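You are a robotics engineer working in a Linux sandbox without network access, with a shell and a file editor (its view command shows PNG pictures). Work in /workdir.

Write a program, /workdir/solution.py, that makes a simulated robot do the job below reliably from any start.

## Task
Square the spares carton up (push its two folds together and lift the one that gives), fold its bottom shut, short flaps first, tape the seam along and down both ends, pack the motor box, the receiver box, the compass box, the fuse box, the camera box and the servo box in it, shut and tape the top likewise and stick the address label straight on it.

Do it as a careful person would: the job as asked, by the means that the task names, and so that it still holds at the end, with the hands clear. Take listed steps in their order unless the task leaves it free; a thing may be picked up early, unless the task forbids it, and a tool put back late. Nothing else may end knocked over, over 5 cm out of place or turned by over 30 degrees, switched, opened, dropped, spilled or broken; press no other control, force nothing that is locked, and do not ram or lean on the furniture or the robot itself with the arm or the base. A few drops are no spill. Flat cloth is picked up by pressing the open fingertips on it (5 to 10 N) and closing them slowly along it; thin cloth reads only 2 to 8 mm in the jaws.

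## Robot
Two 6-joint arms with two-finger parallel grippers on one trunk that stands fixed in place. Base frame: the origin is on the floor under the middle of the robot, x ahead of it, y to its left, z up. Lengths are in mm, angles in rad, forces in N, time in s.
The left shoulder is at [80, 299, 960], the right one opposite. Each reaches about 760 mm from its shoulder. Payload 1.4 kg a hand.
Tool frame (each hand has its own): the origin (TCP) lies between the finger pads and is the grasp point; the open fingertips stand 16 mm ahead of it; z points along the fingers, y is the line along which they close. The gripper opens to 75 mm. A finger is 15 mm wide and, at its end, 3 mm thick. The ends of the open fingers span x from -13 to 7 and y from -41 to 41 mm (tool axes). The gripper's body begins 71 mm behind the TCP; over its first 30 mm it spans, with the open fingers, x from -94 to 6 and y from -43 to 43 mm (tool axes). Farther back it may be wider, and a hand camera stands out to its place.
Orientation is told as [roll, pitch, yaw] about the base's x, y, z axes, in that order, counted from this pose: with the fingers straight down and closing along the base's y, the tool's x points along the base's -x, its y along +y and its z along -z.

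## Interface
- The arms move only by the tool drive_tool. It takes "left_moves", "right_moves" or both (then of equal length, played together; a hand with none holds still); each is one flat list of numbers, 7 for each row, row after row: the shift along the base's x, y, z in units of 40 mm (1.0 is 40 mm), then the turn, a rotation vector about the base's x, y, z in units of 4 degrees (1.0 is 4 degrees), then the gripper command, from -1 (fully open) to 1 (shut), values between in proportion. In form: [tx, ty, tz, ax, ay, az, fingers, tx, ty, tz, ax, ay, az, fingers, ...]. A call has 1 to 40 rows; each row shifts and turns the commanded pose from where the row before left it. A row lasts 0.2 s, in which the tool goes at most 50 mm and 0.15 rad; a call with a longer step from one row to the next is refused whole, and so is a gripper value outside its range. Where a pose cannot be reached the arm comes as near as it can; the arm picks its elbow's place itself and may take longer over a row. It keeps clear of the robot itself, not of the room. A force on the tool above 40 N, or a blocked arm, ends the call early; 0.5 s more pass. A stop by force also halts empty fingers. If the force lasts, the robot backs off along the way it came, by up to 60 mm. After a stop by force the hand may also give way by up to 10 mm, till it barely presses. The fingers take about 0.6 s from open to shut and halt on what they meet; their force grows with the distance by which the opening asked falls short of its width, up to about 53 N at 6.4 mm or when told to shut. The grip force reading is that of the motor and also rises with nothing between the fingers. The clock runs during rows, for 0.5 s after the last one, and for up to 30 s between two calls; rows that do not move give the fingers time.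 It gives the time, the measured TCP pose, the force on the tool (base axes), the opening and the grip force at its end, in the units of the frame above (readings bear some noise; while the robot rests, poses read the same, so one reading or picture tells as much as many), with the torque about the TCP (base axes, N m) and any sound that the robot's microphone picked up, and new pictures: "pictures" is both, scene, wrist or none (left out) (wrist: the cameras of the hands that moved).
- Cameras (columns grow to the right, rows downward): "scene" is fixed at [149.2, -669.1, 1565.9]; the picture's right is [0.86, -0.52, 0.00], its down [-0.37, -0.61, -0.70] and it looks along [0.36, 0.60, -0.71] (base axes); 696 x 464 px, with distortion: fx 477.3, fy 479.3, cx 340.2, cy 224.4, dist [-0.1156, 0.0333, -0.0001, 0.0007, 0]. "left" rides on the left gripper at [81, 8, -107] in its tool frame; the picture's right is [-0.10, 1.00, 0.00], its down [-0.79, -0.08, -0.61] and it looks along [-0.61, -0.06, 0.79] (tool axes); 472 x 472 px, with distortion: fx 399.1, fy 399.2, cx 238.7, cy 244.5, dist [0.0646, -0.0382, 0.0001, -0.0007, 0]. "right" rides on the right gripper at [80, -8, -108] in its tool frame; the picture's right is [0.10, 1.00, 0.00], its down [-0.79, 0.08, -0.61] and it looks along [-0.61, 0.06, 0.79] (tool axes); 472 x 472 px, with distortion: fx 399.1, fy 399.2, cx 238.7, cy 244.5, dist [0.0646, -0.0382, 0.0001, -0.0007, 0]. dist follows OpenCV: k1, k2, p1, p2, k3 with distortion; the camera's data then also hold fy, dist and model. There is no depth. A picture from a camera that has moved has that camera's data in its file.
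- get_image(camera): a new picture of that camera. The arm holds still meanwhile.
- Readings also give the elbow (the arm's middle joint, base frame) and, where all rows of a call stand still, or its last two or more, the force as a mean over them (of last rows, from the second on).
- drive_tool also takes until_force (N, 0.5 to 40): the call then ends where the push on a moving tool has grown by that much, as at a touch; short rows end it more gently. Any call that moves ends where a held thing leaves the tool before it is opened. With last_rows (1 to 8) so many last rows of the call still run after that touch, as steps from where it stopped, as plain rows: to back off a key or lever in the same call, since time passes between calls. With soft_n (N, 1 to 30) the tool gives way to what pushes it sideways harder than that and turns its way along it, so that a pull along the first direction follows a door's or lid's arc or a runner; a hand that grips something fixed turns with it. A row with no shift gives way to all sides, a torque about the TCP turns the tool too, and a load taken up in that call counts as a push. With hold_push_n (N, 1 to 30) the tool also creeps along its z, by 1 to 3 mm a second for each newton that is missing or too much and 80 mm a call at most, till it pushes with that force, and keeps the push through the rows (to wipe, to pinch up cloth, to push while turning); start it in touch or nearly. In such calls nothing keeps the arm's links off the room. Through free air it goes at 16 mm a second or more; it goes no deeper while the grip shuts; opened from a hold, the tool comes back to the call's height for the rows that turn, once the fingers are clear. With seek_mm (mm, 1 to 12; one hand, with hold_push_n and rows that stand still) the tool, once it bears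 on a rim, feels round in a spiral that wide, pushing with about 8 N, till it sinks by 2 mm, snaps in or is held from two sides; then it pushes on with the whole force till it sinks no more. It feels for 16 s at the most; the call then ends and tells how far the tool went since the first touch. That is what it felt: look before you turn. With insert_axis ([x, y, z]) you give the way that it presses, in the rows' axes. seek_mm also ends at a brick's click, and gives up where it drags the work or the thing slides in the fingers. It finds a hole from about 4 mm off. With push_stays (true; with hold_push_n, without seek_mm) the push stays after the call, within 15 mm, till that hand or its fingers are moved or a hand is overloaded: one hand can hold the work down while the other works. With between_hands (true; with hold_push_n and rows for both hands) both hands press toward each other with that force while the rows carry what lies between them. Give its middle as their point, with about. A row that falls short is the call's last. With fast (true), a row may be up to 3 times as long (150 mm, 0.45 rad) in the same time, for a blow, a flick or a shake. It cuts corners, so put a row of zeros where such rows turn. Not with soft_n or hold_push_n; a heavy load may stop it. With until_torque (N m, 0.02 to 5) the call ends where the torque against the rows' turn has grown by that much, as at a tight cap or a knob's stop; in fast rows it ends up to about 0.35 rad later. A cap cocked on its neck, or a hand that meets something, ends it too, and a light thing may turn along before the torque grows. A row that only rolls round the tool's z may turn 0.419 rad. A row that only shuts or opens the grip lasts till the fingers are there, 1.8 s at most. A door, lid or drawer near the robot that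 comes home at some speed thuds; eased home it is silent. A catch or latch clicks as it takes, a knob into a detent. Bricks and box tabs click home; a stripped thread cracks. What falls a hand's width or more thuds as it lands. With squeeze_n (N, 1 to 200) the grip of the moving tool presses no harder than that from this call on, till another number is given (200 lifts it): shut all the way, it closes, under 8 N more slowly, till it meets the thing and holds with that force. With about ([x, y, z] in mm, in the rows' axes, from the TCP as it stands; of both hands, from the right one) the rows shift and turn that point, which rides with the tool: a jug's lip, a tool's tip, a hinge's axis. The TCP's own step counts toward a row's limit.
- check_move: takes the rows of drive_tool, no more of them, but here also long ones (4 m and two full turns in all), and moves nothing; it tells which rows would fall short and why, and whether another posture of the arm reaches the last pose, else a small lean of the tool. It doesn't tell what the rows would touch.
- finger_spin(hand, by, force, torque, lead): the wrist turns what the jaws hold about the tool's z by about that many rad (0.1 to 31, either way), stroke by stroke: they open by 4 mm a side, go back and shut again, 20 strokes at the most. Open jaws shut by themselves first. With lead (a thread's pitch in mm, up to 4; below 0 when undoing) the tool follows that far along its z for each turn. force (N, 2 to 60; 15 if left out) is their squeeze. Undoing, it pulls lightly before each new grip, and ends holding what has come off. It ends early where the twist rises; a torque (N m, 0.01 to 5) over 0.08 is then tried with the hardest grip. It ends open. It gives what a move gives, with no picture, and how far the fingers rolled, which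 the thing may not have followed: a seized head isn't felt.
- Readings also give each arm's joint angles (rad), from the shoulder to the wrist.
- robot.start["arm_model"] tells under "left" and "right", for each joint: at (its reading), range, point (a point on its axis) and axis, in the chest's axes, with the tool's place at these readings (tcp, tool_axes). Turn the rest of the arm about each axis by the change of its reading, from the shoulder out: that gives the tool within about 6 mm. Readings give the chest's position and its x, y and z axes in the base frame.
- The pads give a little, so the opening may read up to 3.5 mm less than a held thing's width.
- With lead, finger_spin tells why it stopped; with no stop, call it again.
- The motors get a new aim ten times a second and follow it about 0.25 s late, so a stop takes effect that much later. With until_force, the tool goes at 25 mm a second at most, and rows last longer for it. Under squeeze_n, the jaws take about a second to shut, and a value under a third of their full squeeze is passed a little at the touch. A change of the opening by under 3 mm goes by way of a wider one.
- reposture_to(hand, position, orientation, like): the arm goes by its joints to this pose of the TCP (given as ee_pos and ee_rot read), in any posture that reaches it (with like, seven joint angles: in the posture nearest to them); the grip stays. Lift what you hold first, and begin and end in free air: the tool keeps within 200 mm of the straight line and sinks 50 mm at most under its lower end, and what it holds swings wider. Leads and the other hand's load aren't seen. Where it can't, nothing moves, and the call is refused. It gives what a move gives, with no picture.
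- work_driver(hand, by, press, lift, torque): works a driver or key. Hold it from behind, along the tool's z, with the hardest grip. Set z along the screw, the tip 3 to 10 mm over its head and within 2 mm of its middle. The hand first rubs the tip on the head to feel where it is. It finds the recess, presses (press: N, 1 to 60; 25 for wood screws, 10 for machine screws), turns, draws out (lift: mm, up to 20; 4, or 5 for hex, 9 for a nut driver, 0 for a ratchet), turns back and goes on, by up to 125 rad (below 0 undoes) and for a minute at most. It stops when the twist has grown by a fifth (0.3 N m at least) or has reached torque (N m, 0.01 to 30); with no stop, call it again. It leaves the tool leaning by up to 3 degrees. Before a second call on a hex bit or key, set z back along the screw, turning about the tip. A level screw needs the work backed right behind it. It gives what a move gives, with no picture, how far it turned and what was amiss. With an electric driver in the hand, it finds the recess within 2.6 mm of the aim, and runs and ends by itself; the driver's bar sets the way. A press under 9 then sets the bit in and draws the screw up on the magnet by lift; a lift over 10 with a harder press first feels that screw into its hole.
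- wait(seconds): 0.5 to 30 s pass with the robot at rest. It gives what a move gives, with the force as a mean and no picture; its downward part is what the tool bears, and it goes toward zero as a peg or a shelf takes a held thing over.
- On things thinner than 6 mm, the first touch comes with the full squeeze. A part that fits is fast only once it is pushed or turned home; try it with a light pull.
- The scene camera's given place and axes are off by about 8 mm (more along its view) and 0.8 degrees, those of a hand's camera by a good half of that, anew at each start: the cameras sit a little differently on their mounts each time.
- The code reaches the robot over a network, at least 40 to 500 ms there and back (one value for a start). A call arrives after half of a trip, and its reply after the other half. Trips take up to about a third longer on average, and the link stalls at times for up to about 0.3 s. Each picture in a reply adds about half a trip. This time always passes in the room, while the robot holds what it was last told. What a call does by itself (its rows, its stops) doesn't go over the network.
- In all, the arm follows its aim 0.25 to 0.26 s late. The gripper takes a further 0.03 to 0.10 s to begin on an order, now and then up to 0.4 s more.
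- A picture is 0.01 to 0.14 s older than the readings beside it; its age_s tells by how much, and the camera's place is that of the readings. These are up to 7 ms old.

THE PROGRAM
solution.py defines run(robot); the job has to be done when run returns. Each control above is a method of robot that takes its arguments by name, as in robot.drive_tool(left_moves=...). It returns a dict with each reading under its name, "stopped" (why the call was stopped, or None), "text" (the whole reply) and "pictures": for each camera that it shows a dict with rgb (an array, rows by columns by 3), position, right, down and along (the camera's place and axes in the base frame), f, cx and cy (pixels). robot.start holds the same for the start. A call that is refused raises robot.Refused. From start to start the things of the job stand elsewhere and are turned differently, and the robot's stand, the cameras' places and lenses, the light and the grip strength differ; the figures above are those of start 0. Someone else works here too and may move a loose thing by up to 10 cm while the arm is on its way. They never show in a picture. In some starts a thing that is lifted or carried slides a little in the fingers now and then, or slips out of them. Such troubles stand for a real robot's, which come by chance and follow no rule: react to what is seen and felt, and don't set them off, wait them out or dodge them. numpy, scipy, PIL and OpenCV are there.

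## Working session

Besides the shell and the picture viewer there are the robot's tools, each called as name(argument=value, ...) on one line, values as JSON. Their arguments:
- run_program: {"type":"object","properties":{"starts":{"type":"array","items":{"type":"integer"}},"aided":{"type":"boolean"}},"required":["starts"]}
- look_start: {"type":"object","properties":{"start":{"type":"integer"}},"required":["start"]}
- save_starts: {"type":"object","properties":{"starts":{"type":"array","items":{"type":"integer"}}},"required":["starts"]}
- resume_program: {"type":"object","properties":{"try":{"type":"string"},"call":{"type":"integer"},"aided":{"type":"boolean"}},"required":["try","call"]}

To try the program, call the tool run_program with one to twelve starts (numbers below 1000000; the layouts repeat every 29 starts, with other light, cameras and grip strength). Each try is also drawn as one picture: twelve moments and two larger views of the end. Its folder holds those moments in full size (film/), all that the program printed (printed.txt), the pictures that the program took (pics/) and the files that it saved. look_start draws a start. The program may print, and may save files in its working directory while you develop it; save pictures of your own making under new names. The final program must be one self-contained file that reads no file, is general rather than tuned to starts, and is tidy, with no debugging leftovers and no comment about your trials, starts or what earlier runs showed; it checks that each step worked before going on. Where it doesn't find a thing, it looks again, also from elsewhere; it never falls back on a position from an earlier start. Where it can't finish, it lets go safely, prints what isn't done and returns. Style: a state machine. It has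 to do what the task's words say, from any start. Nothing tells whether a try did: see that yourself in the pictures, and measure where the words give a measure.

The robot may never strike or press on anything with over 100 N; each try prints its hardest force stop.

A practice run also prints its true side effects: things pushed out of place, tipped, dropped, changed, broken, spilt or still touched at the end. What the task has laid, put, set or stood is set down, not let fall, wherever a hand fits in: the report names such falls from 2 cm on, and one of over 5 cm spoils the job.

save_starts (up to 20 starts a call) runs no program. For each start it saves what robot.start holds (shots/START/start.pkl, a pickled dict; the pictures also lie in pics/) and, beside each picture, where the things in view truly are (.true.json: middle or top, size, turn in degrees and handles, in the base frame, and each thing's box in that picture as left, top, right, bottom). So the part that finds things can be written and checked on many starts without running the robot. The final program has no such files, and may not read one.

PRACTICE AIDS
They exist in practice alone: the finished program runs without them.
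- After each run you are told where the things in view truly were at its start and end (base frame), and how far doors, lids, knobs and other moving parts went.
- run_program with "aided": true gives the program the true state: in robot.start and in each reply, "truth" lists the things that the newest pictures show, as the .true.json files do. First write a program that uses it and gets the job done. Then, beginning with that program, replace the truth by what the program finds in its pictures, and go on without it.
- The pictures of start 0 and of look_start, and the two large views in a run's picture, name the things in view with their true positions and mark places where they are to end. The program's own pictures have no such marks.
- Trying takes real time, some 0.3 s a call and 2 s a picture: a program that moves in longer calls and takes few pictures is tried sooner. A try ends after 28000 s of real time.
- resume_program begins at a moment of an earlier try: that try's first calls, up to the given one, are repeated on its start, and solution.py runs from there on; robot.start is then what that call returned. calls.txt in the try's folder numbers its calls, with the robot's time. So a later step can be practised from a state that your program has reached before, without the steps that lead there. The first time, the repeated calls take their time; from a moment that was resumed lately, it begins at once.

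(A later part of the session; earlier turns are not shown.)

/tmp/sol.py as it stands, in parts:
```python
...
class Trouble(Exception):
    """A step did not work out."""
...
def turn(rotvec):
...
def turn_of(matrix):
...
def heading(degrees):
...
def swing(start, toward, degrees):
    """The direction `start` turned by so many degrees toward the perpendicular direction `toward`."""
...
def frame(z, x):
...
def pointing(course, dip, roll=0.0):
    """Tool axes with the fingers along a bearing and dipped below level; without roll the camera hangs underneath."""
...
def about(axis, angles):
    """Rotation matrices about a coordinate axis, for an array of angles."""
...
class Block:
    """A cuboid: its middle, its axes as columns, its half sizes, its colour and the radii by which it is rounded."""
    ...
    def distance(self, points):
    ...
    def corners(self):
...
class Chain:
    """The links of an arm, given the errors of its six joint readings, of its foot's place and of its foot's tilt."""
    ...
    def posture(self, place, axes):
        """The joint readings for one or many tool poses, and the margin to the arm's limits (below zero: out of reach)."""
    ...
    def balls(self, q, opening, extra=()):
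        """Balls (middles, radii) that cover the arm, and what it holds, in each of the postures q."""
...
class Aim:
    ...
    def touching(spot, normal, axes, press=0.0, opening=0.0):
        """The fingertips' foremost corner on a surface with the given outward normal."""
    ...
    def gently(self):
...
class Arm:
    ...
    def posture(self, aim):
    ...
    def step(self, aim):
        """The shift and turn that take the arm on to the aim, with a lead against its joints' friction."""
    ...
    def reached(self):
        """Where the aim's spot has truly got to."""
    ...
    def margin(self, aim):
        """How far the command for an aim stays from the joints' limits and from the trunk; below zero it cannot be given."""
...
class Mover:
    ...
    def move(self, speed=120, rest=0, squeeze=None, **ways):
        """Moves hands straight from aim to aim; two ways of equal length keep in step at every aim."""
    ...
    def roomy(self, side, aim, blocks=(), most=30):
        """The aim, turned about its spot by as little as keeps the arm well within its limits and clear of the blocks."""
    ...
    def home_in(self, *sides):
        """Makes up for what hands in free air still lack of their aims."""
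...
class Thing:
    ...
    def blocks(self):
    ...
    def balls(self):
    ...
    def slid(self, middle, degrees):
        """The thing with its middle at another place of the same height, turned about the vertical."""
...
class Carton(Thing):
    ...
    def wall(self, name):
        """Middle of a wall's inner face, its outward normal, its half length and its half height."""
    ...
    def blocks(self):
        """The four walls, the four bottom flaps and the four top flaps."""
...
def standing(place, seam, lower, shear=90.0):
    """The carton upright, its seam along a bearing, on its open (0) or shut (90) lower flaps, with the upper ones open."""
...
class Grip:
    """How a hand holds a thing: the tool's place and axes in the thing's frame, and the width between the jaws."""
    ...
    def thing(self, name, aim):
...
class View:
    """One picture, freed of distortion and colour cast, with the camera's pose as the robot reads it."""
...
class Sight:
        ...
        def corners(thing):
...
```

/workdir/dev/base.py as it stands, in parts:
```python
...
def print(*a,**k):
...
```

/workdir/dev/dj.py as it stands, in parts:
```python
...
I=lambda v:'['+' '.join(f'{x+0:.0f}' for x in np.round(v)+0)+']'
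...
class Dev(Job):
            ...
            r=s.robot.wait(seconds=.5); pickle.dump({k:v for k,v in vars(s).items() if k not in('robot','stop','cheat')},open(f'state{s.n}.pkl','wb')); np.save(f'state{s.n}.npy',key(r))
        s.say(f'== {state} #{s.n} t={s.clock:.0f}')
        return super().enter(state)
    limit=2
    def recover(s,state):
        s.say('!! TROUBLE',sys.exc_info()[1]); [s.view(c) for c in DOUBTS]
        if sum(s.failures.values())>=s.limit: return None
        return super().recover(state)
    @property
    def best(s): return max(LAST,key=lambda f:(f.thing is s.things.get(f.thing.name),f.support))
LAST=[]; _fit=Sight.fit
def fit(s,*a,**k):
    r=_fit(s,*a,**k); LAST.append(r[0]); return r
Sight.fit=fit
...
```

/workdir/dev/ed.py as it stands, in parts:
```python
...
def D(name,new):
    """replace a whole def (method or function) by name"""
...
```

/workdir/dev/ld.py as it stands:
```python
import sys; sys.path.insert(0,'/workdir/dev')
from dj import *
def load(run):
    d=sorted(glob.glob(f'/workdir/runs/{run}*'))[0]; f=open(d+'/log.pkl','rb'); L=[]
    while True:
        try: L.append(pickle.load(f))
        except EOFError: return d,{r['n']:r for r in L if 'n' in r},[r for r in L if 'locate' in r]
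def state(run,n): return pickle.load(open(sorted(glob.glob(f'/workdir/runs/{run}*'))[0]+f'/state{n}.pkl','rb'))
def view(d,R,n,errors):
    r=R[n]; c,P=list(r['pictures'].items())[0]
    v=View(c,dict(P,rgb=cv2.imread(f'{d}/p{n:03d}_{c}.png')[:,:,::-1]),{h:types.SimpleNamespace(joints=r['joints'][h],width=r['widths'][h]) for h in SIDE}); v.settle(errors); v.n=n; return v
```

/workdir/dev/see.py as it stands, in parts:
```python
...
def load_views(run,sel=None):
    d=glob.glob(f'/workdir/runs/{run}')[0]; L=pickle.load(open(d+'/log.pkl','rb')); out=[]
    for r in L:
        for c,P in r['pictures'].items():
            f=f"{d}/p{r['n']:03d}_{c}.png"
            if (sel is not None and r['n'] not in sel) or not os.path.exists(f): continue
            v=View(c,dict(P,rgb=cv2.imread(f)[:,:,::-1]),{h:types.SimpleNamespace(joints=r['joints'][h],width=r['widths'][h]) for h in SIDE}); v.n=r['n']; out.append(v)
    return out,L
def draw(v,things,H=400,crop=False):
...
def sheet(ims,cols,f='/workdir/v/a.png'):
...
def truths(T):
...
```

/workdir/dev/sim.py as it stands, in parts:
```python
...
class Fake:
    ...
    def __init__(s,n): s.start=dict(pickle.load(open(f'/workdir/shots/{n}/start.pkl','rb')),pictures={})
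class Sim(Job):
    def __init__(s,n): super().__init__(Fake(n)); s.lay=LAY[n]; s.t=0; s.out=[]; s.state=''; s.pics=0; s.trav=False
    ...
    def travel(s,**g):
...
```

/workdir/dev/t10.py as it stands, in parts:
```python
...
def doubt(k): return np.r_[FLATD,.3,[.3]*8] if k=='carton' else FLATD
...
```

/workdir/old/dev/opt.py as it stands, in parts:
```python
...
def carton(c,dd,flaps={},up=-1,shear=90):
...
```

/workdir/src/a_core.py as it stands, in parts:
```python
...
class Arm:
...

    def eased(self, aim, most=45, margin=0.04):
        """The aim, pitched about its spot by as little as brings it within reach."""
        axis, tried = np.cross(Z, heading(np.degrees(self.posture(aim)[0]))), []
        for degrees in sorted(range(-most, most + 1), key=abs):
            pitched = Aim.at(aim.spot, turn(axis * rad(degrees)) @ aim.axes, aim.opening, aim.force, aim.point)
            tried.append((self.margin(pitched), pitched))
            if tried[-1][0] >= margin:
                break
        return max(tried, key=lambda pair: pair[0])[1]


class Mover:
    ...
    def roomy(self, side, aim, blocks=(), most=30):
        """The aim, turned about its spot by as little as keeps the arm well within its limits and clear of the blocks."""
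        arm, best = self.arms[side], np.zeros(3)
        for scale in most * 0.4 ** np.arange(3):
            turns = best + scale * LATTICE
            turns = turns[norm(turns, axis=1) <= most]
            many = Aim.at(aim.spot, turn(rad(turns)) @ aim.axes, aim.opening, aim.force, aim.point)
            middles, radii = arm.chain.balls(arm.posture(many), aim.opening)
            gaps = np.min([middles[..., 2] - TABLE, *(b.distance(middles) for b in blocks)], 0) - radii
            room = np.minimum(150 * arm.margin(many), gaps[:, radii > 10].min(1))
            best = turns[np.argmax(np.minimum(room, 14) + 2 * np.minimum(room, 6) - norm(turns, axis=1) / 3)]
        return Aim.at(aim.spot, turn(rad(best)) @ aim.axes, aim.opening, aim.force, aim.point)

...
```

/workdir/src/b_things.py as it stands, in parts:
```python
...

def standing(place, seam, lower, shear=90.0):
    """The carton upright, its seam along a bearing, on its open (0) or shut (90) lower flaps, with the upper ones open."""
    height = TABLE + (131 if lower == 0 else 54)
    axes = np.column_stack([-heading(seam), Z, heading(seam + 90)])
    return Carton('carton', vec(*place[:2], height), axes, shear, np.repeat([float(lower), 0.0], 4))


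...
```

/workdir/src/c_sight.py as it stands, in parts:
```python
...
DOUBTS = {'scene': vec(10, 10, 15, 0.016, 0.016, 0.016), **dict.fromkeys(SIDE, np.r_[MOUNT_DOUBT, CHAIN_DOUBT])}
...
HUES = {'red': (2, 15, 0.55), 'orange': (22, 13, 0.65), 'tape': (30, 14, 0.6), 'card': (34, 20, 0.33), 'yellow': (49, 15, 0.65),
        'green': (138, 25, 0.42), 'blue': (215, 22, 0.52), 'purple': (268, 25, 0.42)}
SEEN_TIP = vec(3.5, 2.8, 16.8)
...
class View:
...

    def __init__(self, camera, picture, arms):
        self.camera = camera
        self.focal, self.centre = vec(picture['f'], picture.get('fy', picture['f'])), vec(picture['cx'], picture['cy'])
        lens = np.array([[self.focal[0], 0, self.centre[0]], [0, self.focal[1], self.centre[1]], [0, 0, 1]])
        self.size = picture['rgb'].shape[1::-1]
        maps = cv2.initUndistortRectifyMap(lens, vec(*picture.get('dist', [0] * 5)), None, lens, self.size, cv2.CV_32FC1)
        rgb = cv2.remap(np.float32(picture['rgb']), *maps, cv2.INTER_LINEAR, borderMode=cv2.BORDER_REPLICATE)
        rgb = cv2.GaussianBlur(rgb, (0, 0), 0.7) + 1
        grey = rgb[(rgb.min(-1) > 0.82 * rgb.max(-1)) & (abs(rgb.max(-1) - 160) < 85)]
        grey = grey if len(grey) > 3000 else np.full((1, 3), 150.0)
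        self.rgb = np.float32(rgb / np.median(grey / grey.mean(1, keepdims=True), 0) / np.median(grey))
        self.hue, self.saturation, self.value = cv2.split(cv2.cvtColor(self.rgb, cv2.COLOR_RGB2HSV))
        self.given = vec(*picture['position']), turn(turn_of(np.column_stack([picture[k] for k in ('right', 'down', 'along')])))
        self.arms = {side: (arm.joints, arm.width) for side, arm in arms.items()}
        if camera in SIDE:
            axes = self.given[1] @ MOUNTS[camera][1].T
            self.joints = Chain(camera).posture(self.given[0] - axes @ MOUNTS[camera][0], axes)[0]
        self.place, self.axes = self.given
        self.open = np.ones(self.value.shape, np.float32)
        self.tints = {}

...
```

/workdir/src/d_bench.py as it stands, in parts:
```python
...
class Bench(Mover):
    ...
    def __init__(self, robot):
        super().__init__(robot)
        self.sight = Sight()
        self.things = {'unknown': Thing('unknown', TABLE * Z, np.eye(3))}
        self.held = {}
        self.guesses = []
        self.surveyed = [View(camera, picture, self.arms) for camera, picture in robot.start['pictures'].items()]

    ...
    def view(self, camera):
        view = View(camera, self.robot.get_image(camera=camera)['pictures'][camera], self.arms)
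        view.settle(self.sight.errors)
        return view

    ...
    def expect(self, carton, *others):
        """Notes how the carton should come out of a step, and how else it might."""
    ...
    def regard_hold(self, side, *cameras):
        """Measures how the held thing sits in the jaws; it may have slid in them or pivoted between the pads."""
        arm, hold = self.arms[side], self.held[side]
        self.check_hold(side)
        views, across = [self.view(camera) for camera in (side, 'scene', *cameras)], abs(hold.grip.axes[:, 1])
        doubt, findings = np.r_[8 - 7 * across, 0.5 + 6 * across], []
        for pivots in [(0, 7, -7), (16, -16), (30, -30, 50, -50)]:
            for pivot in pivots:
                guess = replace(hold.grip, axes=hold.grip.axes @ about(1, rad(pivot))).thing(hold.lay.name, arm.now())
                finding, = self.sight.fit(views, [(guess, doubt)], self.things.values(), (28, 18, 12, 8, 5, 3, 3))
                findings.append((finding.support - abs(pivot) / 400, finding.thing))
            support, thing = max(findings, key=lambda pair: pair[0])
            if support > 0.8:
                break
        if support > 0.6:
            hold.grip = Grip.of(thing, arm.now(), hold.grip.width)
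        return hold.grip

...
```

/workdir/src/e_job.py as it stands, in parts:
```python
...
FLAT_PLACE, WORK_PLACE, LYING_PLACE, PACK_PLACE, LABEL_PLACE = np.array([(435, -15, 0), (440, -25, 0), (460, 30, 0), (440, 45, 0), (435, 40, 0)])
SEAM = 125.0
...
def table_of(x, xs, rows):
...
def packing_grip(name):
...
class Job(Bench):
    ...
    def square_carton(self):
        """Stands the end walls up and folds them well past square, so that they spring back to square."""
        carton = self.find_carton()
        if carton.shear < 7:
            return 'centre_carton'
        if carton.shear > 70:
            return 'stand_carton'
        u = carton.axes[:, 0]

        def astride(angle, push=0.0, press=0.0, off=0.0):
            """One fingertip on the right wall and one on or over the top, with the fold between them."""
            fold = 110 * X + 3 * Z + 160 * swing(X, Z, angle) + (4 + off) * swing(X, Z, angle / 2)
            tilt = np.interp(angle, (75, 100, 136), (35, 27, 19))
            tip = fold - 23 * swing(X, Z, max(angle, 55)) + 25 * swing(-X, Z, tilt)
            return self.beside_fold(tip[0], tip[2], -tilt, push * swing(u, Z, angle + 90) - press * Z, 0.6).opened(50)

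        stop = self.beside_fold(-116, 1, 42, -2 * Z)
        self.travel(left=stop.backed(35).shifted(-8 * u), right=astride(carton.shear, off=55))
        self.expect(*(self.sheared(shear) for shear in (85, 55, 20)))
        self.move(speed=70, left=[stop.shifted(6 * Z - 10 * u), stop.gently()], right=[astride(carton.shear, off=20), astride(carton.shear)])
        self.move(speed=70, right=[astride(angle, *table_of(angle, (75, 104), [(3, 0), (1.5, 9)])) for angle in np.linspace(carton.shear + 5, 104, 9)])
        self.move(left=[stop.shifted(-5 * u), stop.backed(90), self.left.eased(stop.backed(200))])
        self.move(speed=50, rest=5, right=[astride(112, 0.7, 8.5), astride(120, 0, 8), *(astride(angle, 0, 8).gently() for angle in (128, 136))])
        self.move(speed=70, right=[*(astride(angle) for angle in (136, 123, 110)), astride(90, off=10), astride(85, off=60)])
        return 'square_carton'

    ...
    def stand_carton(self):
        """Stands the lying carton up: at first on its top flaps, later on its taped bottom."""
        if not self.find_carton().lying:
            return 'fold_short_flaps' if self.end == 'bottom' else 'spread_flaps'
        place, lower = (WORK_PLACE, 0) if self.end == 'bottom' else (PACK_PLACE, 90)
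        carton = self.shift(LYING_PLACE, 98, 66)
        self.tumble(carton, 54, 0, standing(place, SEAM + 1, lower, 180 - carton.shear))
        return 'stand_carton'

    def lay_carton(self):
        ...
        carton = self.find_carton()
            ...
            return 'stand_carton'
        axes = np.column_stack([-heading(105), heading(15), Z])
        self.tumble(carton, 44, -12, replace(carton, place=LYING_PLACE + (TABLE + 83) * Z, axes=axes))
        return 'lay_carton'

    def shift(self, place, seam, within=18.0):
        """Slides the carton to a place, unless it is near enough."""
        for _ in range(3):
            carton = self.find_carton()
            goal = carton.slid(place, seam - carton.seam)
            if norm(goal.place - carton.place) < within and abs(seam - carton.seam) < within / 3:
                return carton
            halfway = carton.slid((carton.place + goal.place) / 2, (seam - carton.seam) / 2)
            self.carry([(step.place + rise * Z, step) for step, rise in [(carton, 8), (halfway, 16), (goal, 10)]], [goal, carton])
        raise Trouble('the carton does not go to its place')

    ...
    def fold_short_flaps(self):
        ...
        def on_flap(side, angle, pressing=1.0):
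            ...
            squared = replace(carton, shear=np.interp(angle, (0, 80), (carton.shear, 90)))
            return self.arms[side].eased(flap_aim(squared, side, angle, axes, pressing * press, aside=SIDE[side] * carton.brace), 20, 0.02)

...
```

```bash
cd /workdir && dev/ll 049_start7 279 440 150 | grep -v "^ #.*w75" | cut -c1-130 | head -120
```

```text
--- 049_start7
== pack #279 t=534
 see281 carton[437 45 794] D126 sh88 fl[90 90 90 90 0 -60 1 -58] d[1 1 2]+0 true sh88 fl[. . . 92 1 -61 1 -58] sup1.00/238
 see287 servo[369 376 754] y172 d[0 2 0]+0 sup1.00/70
 #289 L[365 376 739] e[-4 0 -1] F[-1 0 1] w48 lt=-58 rt=-61 
 #290 L[368 377 805] e[-1 1 0] F[-1 0 -1] w48 lt=-58 rt=-61 
 hold#292 servo [5 0 -2] [0 0 0] d[-1 1 1] sup1.00/60
 #294 L[439 81 781] e[-3 0 0] F[1 0 0] w48 lt=-58 rt=-61 
 #295 L[441 81 777] e[-1 0 -3] F[-3 2 0] w48 lt=-58 rt=-61 
 #296 L[443 82 778] e[1 1 -2] F[-1 0 -1] w48 lt=-58 rt=-61 
 hold#298 servo [13 0 -2] [0 21 0] d[8 -8 1] sup0.75/51
 #299 L[436 97 753] e[1 5 0] F[-1 -1 0] w48 lt=-58 
 #300 L[438 93 751] e[3 1 -2] F[1 0 -1] w48 lt=-58 
 #301 L[437 93 752] e[2 1 -1] F[1 0 0] w48 lt=-58 
 #302 L[435 93 748] e[1 1 3] F[0 -1 2] w48 lt=-58 
 #303 L[435 92 748] e[1 0 3] F[1 0 0] w48 lt=-58 
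 #304 L[435 92 748] e[0 0 3] F[0 0 0] w56 lt=-58 
 #305 L[443 77 932] e[1 -4 2] F[-3 2 -2] w56 lt=-58 rt=-61 
== pack #306 t=572
 see309 compass[213 511 754] y-170 d[-1 2 0]-0 sup1.00/61
 #311 L[213 506 740] e[1 -5 0] F[-1 0 0] w49 lt=-58 rt=-61 
 #312 L[210 511 806] e[1 1 1] F[0 0 -1] w49 lt=-58 rt=-61 
 hold#314 compass [1 0 0] [0 -1 0] d[0 1 1] sup1.00/46
 #316 L[479 31 781] e[-1 1 0] F[0 0 1] w49 lt=-58 rt=-61 
 #317 L[478 28 777] e[-3 -2 -3] F[-1 0 0] w49 lt=-58 rt=-61 
 #318 L[479 28 778] e[-1 -1 -3] F[1 -1 0] w49 lt=-58 rt=-61 
 hold#320 compass [-1 0 0] [0 -1 0] d[2 -1 1] sup0.98/48
 #321 L[478 38 754] e[2 1 0] F[1 -1 0] w49 
 #322 L[478 38 756] e[3 1 2] F[2 -2 0] w49 
 #323 L[475 38 755] e[-1 1 1] F[0 0 0] w49 
 #324 L[478 36 751] e[2 -1 5] F[1 0 1] w49 
 #325 L[477 36 750] e[1 -1 3] F[1 -1 1] w49 
 #326 L[475 38 745] e[-1 1 -1] F[0 0 0] w58 
 #327 L[476 37 932] e[1 1 2] F[-4 2 -1] w58 lt=-58 rt=-61 
== pack #328 t=606
 see331 receiver[343 455 752] y129 d[-2 2 0]+0 sup1.00/63
 #333 L[339 454 738] e[-4 0 -2] F[0 0 1] w37 lt=-58 rt=-61 
 #334 L[343 456 807] e[1 1 2] F[-1 -1 0] w37 lt=-58 rt=-61 
 hold#336 receiver [2 0 -2] [0 -1 0] d[-1 1 0] sup1.00/51
 #338 L[391 49 781] e[-3 -1 1] F[0 0 1] w37 lt=-58 rt=-61 
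 #339 L[391 48 778] e[-2 -1 -2] F[-1 1 0] w37 lt=-58 rt=-61 
 #340 L[393 49 778] e[-1 0 -2] F[1 0 1] w37 lt=-58 rt=-61 
 hold#342 receiver [0 0 0] [0 -1 0] d[1 0 0] sup1.00/51
 #343 L[392 50 755] e[1 -1 2] F[2 -1 0] w37 
 #344 L[390 52 752] e[-1 1 -1] F[-1 1 1] w37 
 #345 L[390 51 752] e[-1 0 -1] F[-2 0 1] w37 
 #346 L[392 49 747] e[1 -1 2] F[1 0 2] w37 
 #347 L[392 49 747] e[1 -1 2] F[1 -1 2] w37 
 #348 L[391 50 747] e[0 -1 2] F[0 0 0] w46 
 #349 L[398 49 933] e[4 0 3] F[3 -2 1] w46 lt=-58 rt=-61 
== pack #350 t=641
 see353 fuse[508 316 753] y87 d[0 0 0]+0 sup1.00/55
 #355 L[507 314 737] e[-1 -2 -3] F[1 0 0] w36 lt=-58 
 #356 L[512 320 805] e[4 0 1] F[0 -1 0] w36 lt=-58 
 hold#358 fuse [-1 0 -4] [0 1 0] d[0 2 2] sup1.00/36
 #360 L[434 -3 782] e[1 1 2] F[-1 1 1] w36 lt=-58 rt=-61 
 #361 L[434 -4 780] e[1 0 -1] F[1 1 0] w36 lt=-58 rt=-61 
 hold#363 fuse [0 0 0] [0 -1 0] d[1 -2 1] sup1.00/36
 #364 L[428 1 748] e[0 0 -3] F[3 -2 0] w36 
 #365 L[427 2 749] e[-1 1 -2] F[0 0 -1] w36 
 #366 L[428 1 751] e[0 0 0] F[1 0 0] w36 
 #367 L[428 1 746] e[0 0 3] F[-3 2 2] w36 
 #368 L[428 0 746] e[0 -1 3] F[-1 1 1] w36 
 #369 L[428 0 746] e[0 -1 3] F[0 0 1] w44 
 #370 L[431 2 933] e[2 -1 3] F[-1 0 -1] w44 lt=-58 rt=-61 
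== pack #371 t=672
 see374 camera[538 477 758] y-52 d[-2 3 0]+1 sup1.00/62
 #376 L[537 474 738] e[-1 -3 -2] F[0 0 0] w44 lt=-58 rt=-61 
 #377 L[540 474 805] e[1 -2 0] F[-3 -1 0] w44 lt=-58 rt=-61 
 hold#379 camera [1 0 -5] [0 0 0] d[-2 1 3] sup1.00/52
 #381 L[458 58 810] e[0 -2 2] F[1 -1 1] w44 lt=-58 rt=-61 
 #382 L[456 60 805] e[-2 0 -2] F[0 1 0] w44 lt=-58 rt=-61 
 #383 L[457 60 806] e[-1 0 -1] F[-2 1 0] w44 lt=-58 rt=-61 
 hold#385 camera [-1 0 2] [0 -2 0] d[1 0 1] sup1.00/51
 #386 L[458 61 779] e[0 0 -1] F[0 0 0] w44 
 #387 L[457 59 775] e[-1 -2 4] F[-2 0 4] w44 
 #388 L[458 60 776] e[0 -1 4] F[1 0 4] w44 
 #389 L[458 60 776] e[0 -2 5] F[-1 0 0] w52 
 #390 L[460 60 924] e[3 0 -6] F[-2 1 -1] w52 lt=-58 rt=-61 
== pack #391 t=707
 see394 motor[472 555 759] y-139 d[0 2 0]+0 sup1.00/59
 #396 L[468 556 735] e[-4 1 -5] F[-1 0 -1] w46 lt=-58 rt=-61 
 #397 L[470 557 802] e[0 3 -3] F[2 1 0] w46 lt=-58 rt=-61 
 hold#399 motor [3 0 -9] [0 -1 0] d[0 2 3] sup1.00/50
 #401 L[411 24 805] e[-1 -2 0] F[0 0 0] w46 lt=-58 rt=-61 
 #402 L[411 25 804] e[-1 -1 0] F[0 -1 1] w46 lt=-58 rt=-61 
 hold#404 motor [-2 0 0] [0 0 0] d[1 0 1] sup1.00/49
 #405 L[408 27 769] e[-1 1 0] F[1 1 0] w46 
 #406 L[408 25 767] e[-1 0 -2] F[-2 2 0] w46 
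 #407 L[409 25 769] e[1 0 0] F[-1 0 -1] w46 
 #408 L[409 26 766] e[0 1 4] F[0 0 2] w46 
 #409 L[409 27 766] e[1 1 4] F[2 -2 3] w46 
 #410 L[410 25 765] e[1 0 4] F[0 -1 1] w54 
 #411 L[414 27 932] e[2 1 2] F[0 -1 0] w54 lt=-58 rt=-61 
== fold_short_flaps #412 t=739
 #415 L[323 204 873] e[2 -1 0] F[0 1 0] R[553 -112 872] e[1 4 1] F[-2 0 -1] lt=-58 rt=-61 
 #416 L[322 204 872] e[0 -1 -1] F[0 0 0] R[553 -115 872] e[1 2 1] F[0 0 0] lt=-58 rt=-61 
 #417 L[406 98 803] e[2 2 -1] F[1 0 2] R[469 -12 801] e[1 -6 -2] F[-3 0 2] lt=131 rt=128 
 #418 L[399 120 788] e[21 -12 10] F[2 -4 4] lt=141 rt=135 
 #419 L[395 106 792] e[-10 10 -11] F[2 -2 0] lt=137 rt=135 
 #420 R[491 -44 775] e[-5 -1 -2] F[-4 2 0] lt=141 rt=172 
 #421 R[470 -17 793] e[1 -11 -10] F[2 2 1] lt=141 rt=140 
 #422 L[390 119 900] e[1 2 1] F[1 -1 0] R[481 -29 899] e[-3 -1 -1] F[1 1 0] rt=96 
!! TROUBLE a short flap does not go down
 #426 L[377 133 920] e[2 0 3] F[0 0 -2] rt=96 
 #427 L[378 132 921] e[2 -1 3] F[0 0 0] rt=96 
 #428 L[376 134 917] e[1 1 -1] F[2 -1 -1] rt=96 
 #429 R[482 -48 937] e[-2 0 0] F[-2 0 -1] rt=96 
 #430 R[483 -48 939] e[0 0 2] F[-3 -1 -2] rt=96 
 #431 R[484 -49 939] e[1 0 2] F[0 0 1] rt=96 
== fold_short_flaps #434 t=782
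 see436 carton[439 49 794] D130 sh87 fl[90 90 90 90 0 92 -2 92] d[0 0 2]+0 true sh88 fl[. . 90 90 0 96 -2 87] sup0.94/243
```

```bash
cd /workdir && dev/ll 049_start0 254 283 150;  dev/ll 049_start0 525 564 150
```

```text
--- 049_start0
== lay_carton #254 t=432
 see256 carton[440 -30 871] D135 sh92 fl[0 0 0 -1 90 92 90 92] d[0 0 0]-0 true sh92 fl[. . . . 90 94 90 94] sup0.80/290
 #262 L[310 32 858] e[0 0 -1] F[0 0 0] R[508 -152 860] e[1 1 1] F[1 0 -1] lb=94 rb=94 
 #263 L[328 12 865] e[3 -4 6] F[-6 6 2] R[492 -138 863] e[1 0 4] F[11 -5 0] lb=94 rb=94 
 #264 L[331 15 938] e[2 -4 6] F[-5 5 -1] R[488 -142 926] e[-1 -1 2] F[5 -4 -1] lb=94 rb=94 
 #265 L[394 125 935] e[-1 -5 2] F[-3 7 0] R[457 -90 929] e[4 -1 6] F[4 -8 -2] lb=94 rb=94 
 #266 L[419 130 884] e[0 -6 8] F[-2 7 0] R[487 -82 886] e[9 0 18] F[3 -7 0] lb=94 rb=94 
 #267 L[414 154 881] e[1 -4 4] F[1 -1 0] R[486 -106 872] e[2 -2 4] F[-2 1 1] lb=94 rb=94 
== lay_carton #268 t=457
 see270 carton[501 38 871] D108 sh92 fl[0 1 0 -2 89 92 89 92] d[0 -1 0]-0 true sh92 fl[. 1 1 -1 90 94 90 94] sup0.90/248
 #276 L[412 150 858] e[0 0 -1] F[0 0 -1] R[501 -103 854] e[-5 0 -5] F[0 0 0] lb=94 rb=94 
 #277 R[504 -104 857] e[-3 -1 -2] F[0 0 -1] lb=94 rb=94 
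 #278 L[423 130 863] e[4 1 4] F[-4 8 0] R[496 -81 864] e[-3 2 5] F[4 -8 -1] lb=94 rb=94 
 #279 L[423 131 931] e[0 0 -1] F[-1 4 -1] R[494 -82 927] e[-1 2 4] F[0 -4 -1] lb=93 rb=94 
 #280 L[394 129 931] e[-1 -1 -1] F[-1 6 -1] R[451 -88 927] e[-2 1 4] F[2 -6 0] rb=93 
 #281 L[420 137 876] e[1 1 0] F[-3 6 0] R[476 -81 874] e[-1 2 6] F[1 -6 0] rb=93 
 #282 L[416 158 877] e[3 1 0] F[0 0 0] R[486 -104 872] e[3 -1 5] F[-1 0 0] 
== lay_carton #283 t=483
--- 049_start0
 see525 carton[437 43 793] D123 sh87 fl[90 90 90 90 0 92 -2 92] d[0 -1 1]-0 true sh88 fl[. . 90 . 0 100 -2 85] sup0.93/191
 #531 L[402 111 843] e[3 -1 3] F[0 0 0] R[475 -26 839] e[1 -1 -1] F[0 0 0] lt=86 rt=101 
 #532 L[401 110 842] e[2 -1 1] F[0 -1 0] R[475 -26 839] e[0 -1 -1] F[1 0 0] rt=100 
 #533 L[404 99 796] e[-5 3 -7] F[0 0 2] R[470 -12 805] e[5 -2 2] F[-3 -1 0] lt=135 rt=128 
 #534 L[395 123 781] e[10 -12 4] F[2 -4 4] lt=141 rt=139 
 #535 L[395 105 790] e[-14 8 -12] F[2 -1 2] lt=130 rt=139 
 #536 R[489 -44 782] e[-1 4 5] F[-1 3 0] lt=139 rt=172 
 #537 R[468 -15 802] e[3 -5 -1] F[1 2 1] lt=139 rt=134 
 #538 L[388 122 891] e[-7 2 -9] F[1 -1 1] R[482 -31 903] e[3 2 4] F[1 1 0] rt=103 
== fold_long_flaps #539 t=882
 see541 carton[438 47 793] D126 sh88 fl[90 90 90 90 0 92 -2 92] d[1 0 1]+0 true sh88 fl[. . 90 90 0 103 -1 88] sup0.99/217
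 #547 L[363 159 801] e[1 0 0] F[0 0 -1] R[515 -65 801] e[1 0 0] F[0 0 0] rt=103 
 #548 L[384 143 807] e[10 2 5] F[-6 8 1] R[500 -47 800] e[-1 0 -1] F[7 -7 -1] lt=86 rt=103 
 #549 L[381 107 807] e[8 4 -2] F[-4 7 -3] R[500 -81 801] e[-5 -1 -9] F[3 -5 -1] lt=86 rt=103 
 #550 L[382 68 807] e[11 4 4] F[-5 8 2] R[509 -116 800] e[-1 -1 -3] F[2 -6 0] lt=86 rt=103 
 #551 L[363 83 805] e[7 1 2] F[0 -1 -2] R[525 -134 800] e[1 -3 -4] F[-4 1 0] lt=86 rt=103 
 see553 carton[440 -29 793] D128 sh88 fl[90 90 90 90 -1 92 0 92] d[-1 -2 1]-0 true sh88 fl[. 90 90 90 0 103 -1 86] sup0.89/182
 #559 L[505 47 908] e[-3 0 0] F[-1 0 0] R[371 -105 907] e[-1 1 -1] F[0 0 0] lt=86 rt=103 
 #560 L[509 48 908] e[1 1 0] F[1 1 0] R[373 -104 909] e[0 1 1] F[0 0 0] lt=86 rt=103 
 #561 L[475 16 863] e[32 17 17] F[0 5 10] R[436 -61 842] e[0 -5 -4] F[0 1 4] ft=39 rt=103 
!! TROUBLE a long flap does not go down
== end #564 t=924
```

```bash
cd /workdir && grep "hold#" runs/049_start0/log.txt; cat > /tmp/h2.py <<'EOF'
import sys; sys.path.insert(0,'/workdir/dev')
from ld import *
import see
d,R,L=load('049_start7'); st=state('049_start7',279); S=st['sight']; arm=st['left']
ims=[]
for ns in [(291,292),(297,298)]:
    arm.joints=R[ns[0]]['joints']['left']; V=[view(d,R,n,S.errors) for n in ns]; G0=packing_grip('servo'); across=abs(G0.axes[:,1])
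    for pivot in (0,7,-7,16,-16,30):
        g=replace(G0,axes=G0.axes@about(1,rad(pivot))).thing('servo',arm.now())
        f,=S.fit(V,[(g,np.r_[8-7*across,.5+6*across])],[t for k,t in st['things'].items() if k!='servo'],(28,18,12,8,5,3,3)); G=Grip.of(f.thing,arm.now(),22)
        print('  ',pivot,I(G.place-G0.place),I(np.degrees(turn_of(G.axes@G0.axes.T))),f'{f.support:.2f}/{f.count}',f.doubt[[0,2,4]].round(1),end=';')
        if pivot==0: ims.append(see.draw(V[0],[f.thing],460))
    print()
see.sheet(ims,2)
for run,n in (('049_start7',414),('049_start0',463)):
    d,R,L=load(run); T={}
    for k in sorted(R):
        if k<=n:
            for t in R[k].get('truth') or []: T[t['name']]=t
    o=truths(T.values()); c=o['carton']
    print({k:I((o[k].middle-c.place)@c.axes) for k in BOXES})
EOF
python3 /tmp/h2.py
```

```text
 hold#38 gun [-4 -1 -1] [0 0 0] d[3 0 1] sup0.95/76
 hold#41 gun [0 0 0] [0 0 0] d[0 3 1] sup1.00/66
 hold#53 receiver [-3 0 -3] [0 1 0] d[1 1 -1] sup1.00/42
 hold#56 receiver [2 0 5] [0 3 0] d[-1 3 0] sup1.00/42
 hold#68 servo [4 0 -1] [0 -1 0] d[2 0 2] sup1.00/61
 hold#71 servo [0 0 0] [0 0 0] d[2 2 0] sup1.00/62
 hold#83 compass [0 0 -2] [0 0 0] d[3 1 3] sup0.93/44
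 hold#86 compass [0 0 0] [0 0 0] d[3 1 -1] sup0.96/46
 hold#222 gun [1 1 -13] [0 -8 0] d[-2 -2 6] sup0.86/125
 hold#227 gun [-8 -1 1] [0 0 0] d[-3 -5 4] sup0.70/135
 hold#249 gun [0 0 -6] [0 -7 0] d[-2 -2 9] sup0.74/124
 hold#323 servo [3 0 -2] [0 -4 0] d[0 1 1] sup1.00/60
 hold#329 servo [12 0 7] [0 11 0] d[7 -8 -6] sup0.82/51
 hold#345 compass [2 0 1] [0 0 0] d[2 1 -1] sup1.00/45
 hold#351 compass [0 0 1] [0 1 0] d[1 -2 0] sup0.98/48
 hold#367 receiver [0 0 -5] [0 0 0] d[0 1 0] sup1.00/52
 hold#373 receiver [0 0 1] [0 -1 0] d[0 -2 -2] sup1.00/50
 hold#388 fuse [3 0 -5] [0 0 0] d[2 2 1] sup1.00/31
 hold#394 fuse [-1 0 2] [0 -2 0] d[1 -2 0] sup0.88/32
 hold#409 camera [1 0 -3] [0 -1 0] d[3 0 3] sup1.00/43
 hold#412 camera [0 0 0] [0 0 0] d[2 3 2] sup1.00/41
 hold#425 camera [2 0 -6] [0 -1 0] d[0 3 2] sup1.00/51
 hold#431 camera [0 0 0] [0 0 0] d[0 -2 0] sup1.00/49
 hold#447 motor [1 0 -6] [0 0 0] d[-1 2 -1] sup0.98/50
 hold#453 motor [-1 0 6] [0 -1 0] d[-1 -1 1] sup1.00/46
   0 [5 0 -2] [0 0 0] 1.00/60 [1.1 1.1 1. ];   7 [5 0 -2] [0 0 0] 1.00/61 [1.1 1.1 1.1];   -7 [4 0 -2] [0 1 0] 1.00/60 [1.1 1.1 1. ];   16 [5 0 -2] [0 0 0] 1.00/61 [1.1 1.1 1.1];   -16 [4 0 -2] [0 1 0] 1.00/62 [1.1 1.1 1. ];   30 [-6 0 -13] [0 -29 0] 0.45/74 [1.8 1.6 5.4];
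   0 [4 0 -1] [0 0 0] 0.53/59 [1.4 1.3 2. ];   7 [3 0 -2] [0 -2 0] 0.49/61 [1.5 1.5 2.6];   -7 [4 0 -1] [0 0 0] 0.53/59 [1.3 1.2 1.2];   16 [-2 1 -2] [0 -15 0] 0.41/56 [3.8 6.2 6.3];   -16 [5 0 -1] [0 2 0] 0.53/59 [1.3 1.2 1.4];   30 [-4 1 -4] [0 -30 0] 0.40/60 [2.9 6.7 6.1];
{'motor': '[-2 -1 32]', 'receiver': '[-33 -33 33]', 'compass': '[27 -31 -28]', 'fuse': '[26 -32 33]', 'camera': '[0 1 -34]', 'servo': '[-38 -31 -28]'}
{'motor': '[-1 -1 31]', 'receiver': '[-33 -33 31]', 'compass': '[30 -31 -27]', 'fuse': '[26 -32 32]', 'camera': '[0 1 -28]', 'servo': '[-35 -31 -27]'}
```

View /workdir/v/a.png

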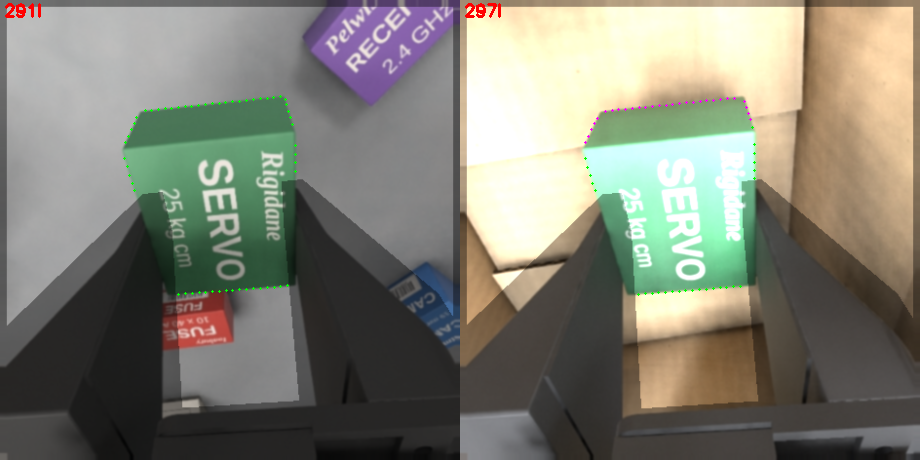

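```bash
cd /workdir && cat > /tmp/h3.py <<'EOF'
import sys; sys.path.insert(0,'/workdir/dev')
from ld import *
for run,st0,ns in (('049_start7',279,(291,297)),('049_start0',310,(322,328))):
  d,R,L=load(run); st=state(run,st0); S=st['sight']
  for n in ns:
    v=view(d,R,n,S.errors); raw=cv2.imread(f'{d}/p{n:03d}_left.png')[:,:,::-1]
    print(n,[(I(raw[y-2:y+3,x-2:x+3].mean((0,1))),round(v.hue[y,x]),round(float(v.saturation[y,x]),2),round(float(v.value[y,x]),2)) for x,y in [(215,70),(215,114),(215,130),(250,180),(60,380)]])
EOF
python3 /tmp/h3.py
```

```text
291 [('[169 176 183]', 218, 0.0, 1.15), ('[78 129 99]', 136, 0.36, 0.84), ('[77 127 97]', 137, 0.37, 0.83), ('[96 162 122]', 137, 0.38, 1.06), ('[68 69 69]', 31, 0.05, 0.46)]
297 [('[157 138 109]', 35, 0.3, 1.89), ('[75 94 65]', 99, 0.29, 1.12), ('[75 100 69]', 108, 0.3, 1.18), ('[116 188 143]', 144, 0.38, 2.21), ('[71 66 60]', 24, 0.14, 0.85)]
322 [('[165 182 191]', 231, 0.01, 1.21), ('[86 150 115]', 138, 0.35, 0.97), ('[101 180 139]', 139, 0.38, 1.18), ('[214 237 230]', 34, 0.08, 1.71), ('[99 107 111]', 30, 0.02, 0.73)]
328 [('[131 120 96]', 37, 0.22, 1.59), ('[143 228 184]', 157, 0.37, 2.72), ('[172 231 202]', 160, 0.31, 2.66), ('[192 233 215]', 197, 0.13, 3.04), ('[128 136 138]', 218, 0.14, 2.1)]
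```

```bash
cd /workdir && cat > /tmp/c.py <<'EOF'
import sys; sys.path.insert(0,'/workdir/dev')
from sim import *
j=Sim(0); arm=j.left; arm.chain=Chain('left',SAG)
def room(axle,seam,roll,c,op=60):
    out=heading(seam); aside=swing(heading(seam-90),-Z,roll); slab=Block(axle,frame(out,Z),vec(150,150,113)); r=[]
    for press,gap in((0,28),(7.5,0)):
        a=Aim.at(axle+(113+gap+8*sin(rad(abs(c))))*out,frame(swing(-out,aside,c),aside),op,-press*out)
        m,ra=arm.chain.balls(arm.posture(a),op); g=np.minimum(m[...,2]-TABLE,slab.distance(m))-ra
        r+=[150*arm.margin(a),g[:,ra>10].min()]
    return min(r)
rolls=range(-30,226,15)
print(' '*28,*[f'{r:6d}' for r in rolls])
for x,y,z,seam in [(440,62,823,85),(440,62,823,95),(440,62,910,95),(440,30,910,110),(440,-25,910,126),(440,-25,871,126),(440,-25,871,135),(440,-25,871,105),(380,-30,871,105),(440,45,910,126),(440,45,800,126),(440,45,810,126),(440,-25,800,130),(435,40,800,92),(435,40,800,60)]:
    o=[]
    for roll in rolls:
        b=max((room(vec(x,y,z),seam,roll,c),c) for c in range(-42,43,3)); o.append(f'{b[0]:3.0f}/{b[1]:<3d}' if b[0]>0 else '   .   ')
    print(f'{x},{y},{z} {seam}'.ljust(28),''.join(o))
EOF
python3 /tmp/c.py
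```

```text
                                -30    -15      0     15     30     45     60     75     90    105    120    135    150    165    180    195    210    225
440,62,823 85                   .      .      .    16/27  15/33  14/33  14/33  15/33  17/30  13/33    .      .      .      .      .    25/-39 27/-39 30/-39
440,62,823 95                   .      .      .      .    33/21  33/21  33/21  31/21  30/24  30/24  17/30    .      .      .      .    18/-24 27/-39 30/-39
440,62,910 95                   .      .      .    33/21  33/21  33/21  33/21  33/21  33/21  25/27    .      .      .      .     7/-15 44/-30 45/-27 45/-27
440,30,910 110                13/-33   .      .      .    16/15  31/9   42/9   42/9   40/12  38/15  36/18  30/24  18/3   12/3    1/9     .    35/-27 20/-33
440,-25,910 126                 .      .      .     9/36  20/30  24/27  30/24  33/21  36/18  38/15  38/15  40/12  38/15  33/21    .      .      .      .   
440,-25,871 126                 .      .      .      .     9/36  15/33  24/27  29/24  33/21  36/18  38/15  36/18  34/18  30/24    .      .      .      .   
440,-25,871 135                 .      .      .      .    20/30  25/27  25/27  25/27  28/24  30/24  30/24  33/21  30/24  20/30    .      .      .      .   
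440,-25,871 105                9/-39   .      .      .    18/30  36/18  40/12  42/9   42/9   41/9   37/15  33/21  23/6   18/6     .      .    23/-42 13/-36
380,-30,871 105                6/-42 11/-33   .      .      .     9/36  25/27  36/18  40/9   42/9   38/15  33/21  22/27  10/12    .      .      .     6/-33
440,45,910 126                  .      .      .      .     4/39  14/33  21/27  30/24  34/18  38/15  39/12  40/12  40/12  28/15    .      .      .      .   
440,45,800 126                  .      .      .      .      .      .      .    15/30  21/27  20/30  20/30  21/27  24/27  15/30    .      .      .      .   
440,45,810 126                  .      .      .      .      .      .     4/39  16/30  25/27  25/27  25/27  26/24  30/24  17/21    .      .      .      .   
440,-25,800 130                 .      .      .      .      .      .    15/33  20/30  21/27  20/30  20/30  21/27  24/27  15/33    .      .      .      .   
435,40,800 92                   .      .      .      .    27/24  27/24  25/27  24/27  21/27  20/30  20/30    .      .      .      .      .     7/-42 13/-42
435,40,800 60                   .      .      .      .      .      .      .      .      .      .      .      .      .      .     3/-42  3/-42  7/-42 13/-42
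```

```bash
cd /workdir && cat > /tmp/e.py <<'EOF'
import sys; sys.path.insert(0,'/workdir/dev')
from ed import *
D('carry','''
    def clamp(self, side, carton, roll, press, gap=0.0):
        """A hand on an end wall. The right one's shut fingers are a pivot; the left one's open fingers keep the carton square and roll it."""
        out = SIDE[side] * heading(carton.seam)
        spot = carton.place + (113 + gap) * out + max(TABLE + 64 - carton.place[2], 0) / 2 * Z
        if side == 'right':
            course, dip = table_of(carton.seam, (55, 90, 125), [(15, 31), (28, 20), (40, 22)])
            return self.roomy(side, Aim.touching(spot, out, pointing(carton.seam - course, dip, 60), press), carton.blocks)
        aside, leans = swing(heading(carton.seam - 90), -Z, roll), np.arange(12, 50, 2)
        aims = [Aim.at(spot + 8 * sin(rad(lean)) * out, frame(swing(-out, aside, lean), aside), 64, -press * out) for lean in leans]
        room = [self.left.room(aim, carton.blocks).item() for aim in aims]
        return aims[np.argmax(np.minimum(room, 14) + 2 * np.minimum(room, 6) - abs(leans - 26) / 3)]

    def carry(self, way, outcomes):
        """Takes the carton between the hands through a way of poses, each paired with the left hand's roll."""
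        self.travel(**{side: self.clamp(side, *way[0], 0, 20 + abs(way[0][0].shear - 90) / 2) for side in SIDE})
        self.home_in(*SIDE)
        self.expect(*outcomes)
        self.move(speed=50, **{side: [self.clamp(side, *way[0], press) for press in (0, 7.5)] for side in SIDE})
        for steps in (way[1:2], way[2:]):
            if abs(norm(self.left.reached() - self.right.reached()) - 228) > 22:
                raise Trouble('the carton is not between the fingertips')
            self.move(speed=70, rest=1, **{side: [self.clamp(side, *step, 7.5) for step in steps] for side in SIDE})
        self.move(speed=50, **{side: [self.clamp(side, *way[-1], 0, gap) for gap in (0, 22)] for side in SIDE})
''')
D('tumble','''
    def tumble(self, carton, goal, roll):
        """Lifts the carton, rolls it by a quarter turn away from the robot and sets it down as the goal."""
        way = [(carton, roll)]
        for share, lift in [(0, 15), (0.25, 15), (0.5, 15), (0.75, 15), (1, 15), (1, -2)]:
            pose = replace(carton, shear=90.0).slid(carton.place + share * (goal.place - carton.place), share * (goal.seam - carton.seam))
            way.append((pose.rolled(90 * share).lifted(lift), roll + 90 * share))
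        self.carry(way, [goal, carton.slid(goal.place, goal.seam - carton.seam), carton])
''')
R("self.tumble(carton, 54, 0, standing(place, SEAM + 1, lower, 180 - carton.shear))","self.tumble(carton, standing(place, SEAM + 1, lower), 28)")
R("self.tumble(carton, 44, -12, replace(carton, place=LYING_PLACE + (TABLE + 83) * Z, axes=axes))","self.tumble(carton, replace(carton, place=LYING_PLACE, axes=axes).lifted(0), 42)")
R("axes = np.column_stack([-heading(105), heading(15), Z])","axes = np.column_stack([-heading(108), heading(18), Z])")
R("""            goal = carton.slid(place, seam - carton.seam)
            if norm(goal.place - carton.place) < within and abs(seam - carton.seam) < within / 3:
                return carton
            halfway = carton.slid((carton.place + goal.place) / 2, (seam - carton.seam) / 2)
            self.carry([(step.place + rise * Z, step) for step, rise in [(carton, 8), (halfway, 16), (goal, 10)]], [goal, carton])
""","""            goal = replace(carton, shear=90.0).slid(place, seam - carton.seam)
            if norm(goal.place - carton.place) < within and max(abs(seam - carton.seam), abs(carton.shear - 90)) < within / 3:
                return carton
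            halfway = goal.slid((carton.place + goal.place) / 2, (carton.seam - seam) / 2)
            self.carry([(pose, np.interp(pose.seam, (60, 100), (55, 90)) - 55 * carton.lying)
                        for pose in (carton, halfway.lifted(12), goal.lifted(2))], [goal, carton])
""")
R('''"""Slides the carton to a place, unless it is near enough."""''','''"""Takes the carton to a place and squares it, unless it is near enough."""''')
R(", aside=SIDE[side] * carton.brace","")
R('''    @property
    def brace(self):
        """From the middle of the left wall to where a push from both ends squares the carton rather than flattens it."""
        return np.clip(2 * (self.shear - 90), -16, 16) * swing(self.axes[:, 0], self.axes[:, 2], self.shear)
''','''    def rolled(self, degrees):
        return replace(self, axes=self.axes @ about(0, -rad(degrees)))

    def lifted(self, height):
        """The carton with its lowest corner so high over the table."""
        return replace(self, place=self.place + (TABLE + height - min(b.corners()[:, 2].min() for b in self.blocks)) * Z)
''')
R("def standing(place, seam, lower, shear=90.0):","def standing(place, seam, lower):")
R("axes, shear, np.repeat(","axes, 90.0, np.repeat(")
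R('''            many = Aim.at(aim.spot, turn(rad(turns)) @ aim.axes, aim.opening, aim.force, aim.point)
            middles, radii = arm.chain.balls(arm.posture(many), aim.opening)
            gaps = np.min([middles[..., 2] - TABLE, *(b.distance(middles) for b in blocks)], 0) - radii
            room = np.minimum(150 * arm.margin(many), gaps[:, radii > 10].min(1))
''','''            room = arm.room(Aim.at(aim.spot, turn(rad(turns)) @ aim.axes, aim.opening, aim.force, aim.point), blocks)
''')
R('''    def eased(self, aim,''','''    def room(self, aim, blocks):
        """How far the arm stays from its limits and, but for its fingers, from the table and the blocks."""
        middles, radii = self.chain.balls(self.posture(aim), aim.opening)
        gaps = np.min([middles[..., 2] - TABLE, *(b.distance(middles) for b in blocks)], 0) - radii
        return np.minimum(150 * self.margin(aim), gaps[:, radii > 10].min(1))

    def eased(self, aim,''')
R("self.move(speed=50, rest=5, right=[astride(112, 0.7, 8.5), astride(120, 0, 8), *(astride(angle, 0, 8).gently() for angle in (128, 136))])",
  "self.move(speed=18, rest=5, right=[astride(112, 0.5, 7.5), astride(120, 0, 6.5), astride(128, 0, 6.5), astride(136, 0, 8)])")
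# colours
R("'green': (138, 25, 0.42), 'blue': (215, 22, 0.52), 'purple': (268, 25, 0.42)","'green': (132, 46, 0.36), 'blue': (215, 24, 0.52), 'purple': (278, 38, 0.42)")
R("    def __init__(self, camera, picture, arms):","    def __init__(self, camera, picture, arms, casts):")
R("        self.rgb = np.float32(rgb / np.median(grey / grey.mean(1, keepdims=True), 0) / np.median(grey))",
  "        casts.append(np.median(grey / grey.mean(1, keepdims=True), 0))\n        self.rgb = np.float32(rgb / np.median(casts[:12], 0) / np.median(grey))")
R("""        self.surveyed = [View(camera, picture, self.arms) for""","""        self.casts = {camera: [] for camera in DOUBTS}
        self.surveyed = [View(camera, picture, self.arms, self.casts[camera]) for""")
R("['pictures'][camera], self.arms)","['pictures'][camera], self.arms, self.casts[camera])")
R("""                findings.append((finding.support - abs(pivot) / 400, finding.thing))
            support, thing = max(findings, key=lambda pair: pair[0])
            if support > 0.8:
                break
        if support > 0.6:
            hold.grip = Grip.of(thing, arm.now(), hold.grip.width)
""","""                grip = Grip.of(finding.thing, arm.now(), hold.grip.width)
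                findings.append((finding.support - min(norm(turn_of(grip.axes @ hold.grip.axes.T)), 0.25) * 0.8, grip))
            worth, grip = max(findings, key=lambda pair: pair[0])
            if worth > 0.75:
                break
        if worth > 0.58:
            hold.grip = grip
""")
EOF
python3 /tmp/e.py; sed -i "s/for h in SIDE}); v.settle/for h in SIDE},CASTS.setdefault((d,c),[])); v.settle/; s/^def load(run)/CASTS={}\ndef load(run)/" dev/ld.py; sed -i "s/for h in SIDE}); v.n=r/for h in SIDE},[]); v.n=r/" dev/see.py;  python3 dev/sim.py 0 7 14 20; dev/ll 049_start12 46 62 200
```

```text
0: t=374 cpu=13 pics=70 clear=3 pack=0 skew=None
    goal left [417 162 823] q[-27 36 165 -88 1 68] m-0.03 (1, 'fore', 0) (75, 'tip', 0)
  !! stand_carton: a place is out of reach of the left arm
7: t=359 cpu=11 pics=65 clear=2 pack=0 skew=None
  clear_boxes:170 left limit -0.00 row 0/2 [234 521 738] q[59 17 147 -2 -20 32]
  clear_boxes:170 left limit -0.00 row 0/4 [234 521 738] q[59 17 147 -2 -20 32]
    goal left [417 162 823] q[-26 35 166 -87 -3 65] m-0.01 (1, 'fore', 0) (67, 'tip', 0)
  !! stand_carton: a place is out of reach of the left arm
14: t=366 cpu=11 pics=70 clear=3 pack=0 skew=None
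    goal left [417 162 823] q[-28 35 166 -86 0 68] m-0.00 (1, 'fore', 0) (70, 'tip', 0)
  !! stand_carton: a place is out of reach of the left arm
20: t=327 cpu=14 pics=58 clear=0 pack=0 skew=None
    goal left [417 162 823] q[-27 35 165 -90 -1 75] m-0.03 (1, 'fore', 0) (70, 'tip', 0)
  !! stand_carton: a place is out of reach of the left arm
--- 049_start12
== clear_boxes #46 t=70
 see48 fuse[713 109 753] y-66 d[7 -1 0]-0 sup1.00/45
 #49 L[720 112 763] e[7 3 23] F[0 1 4] w75 th=2 !! stopped in row 5 (left hand): the force on the tool passed its limit at 40 N (the readings are from after the stop); the commanded pose is now the me
!! TROUBLE a move ended early: stopped in row 5 (left hand): the force on the tool passed its limit at 40 N (the readings are from after the stop); the commanded pose is now the measured one
== clear_boxes #61 t=90
```

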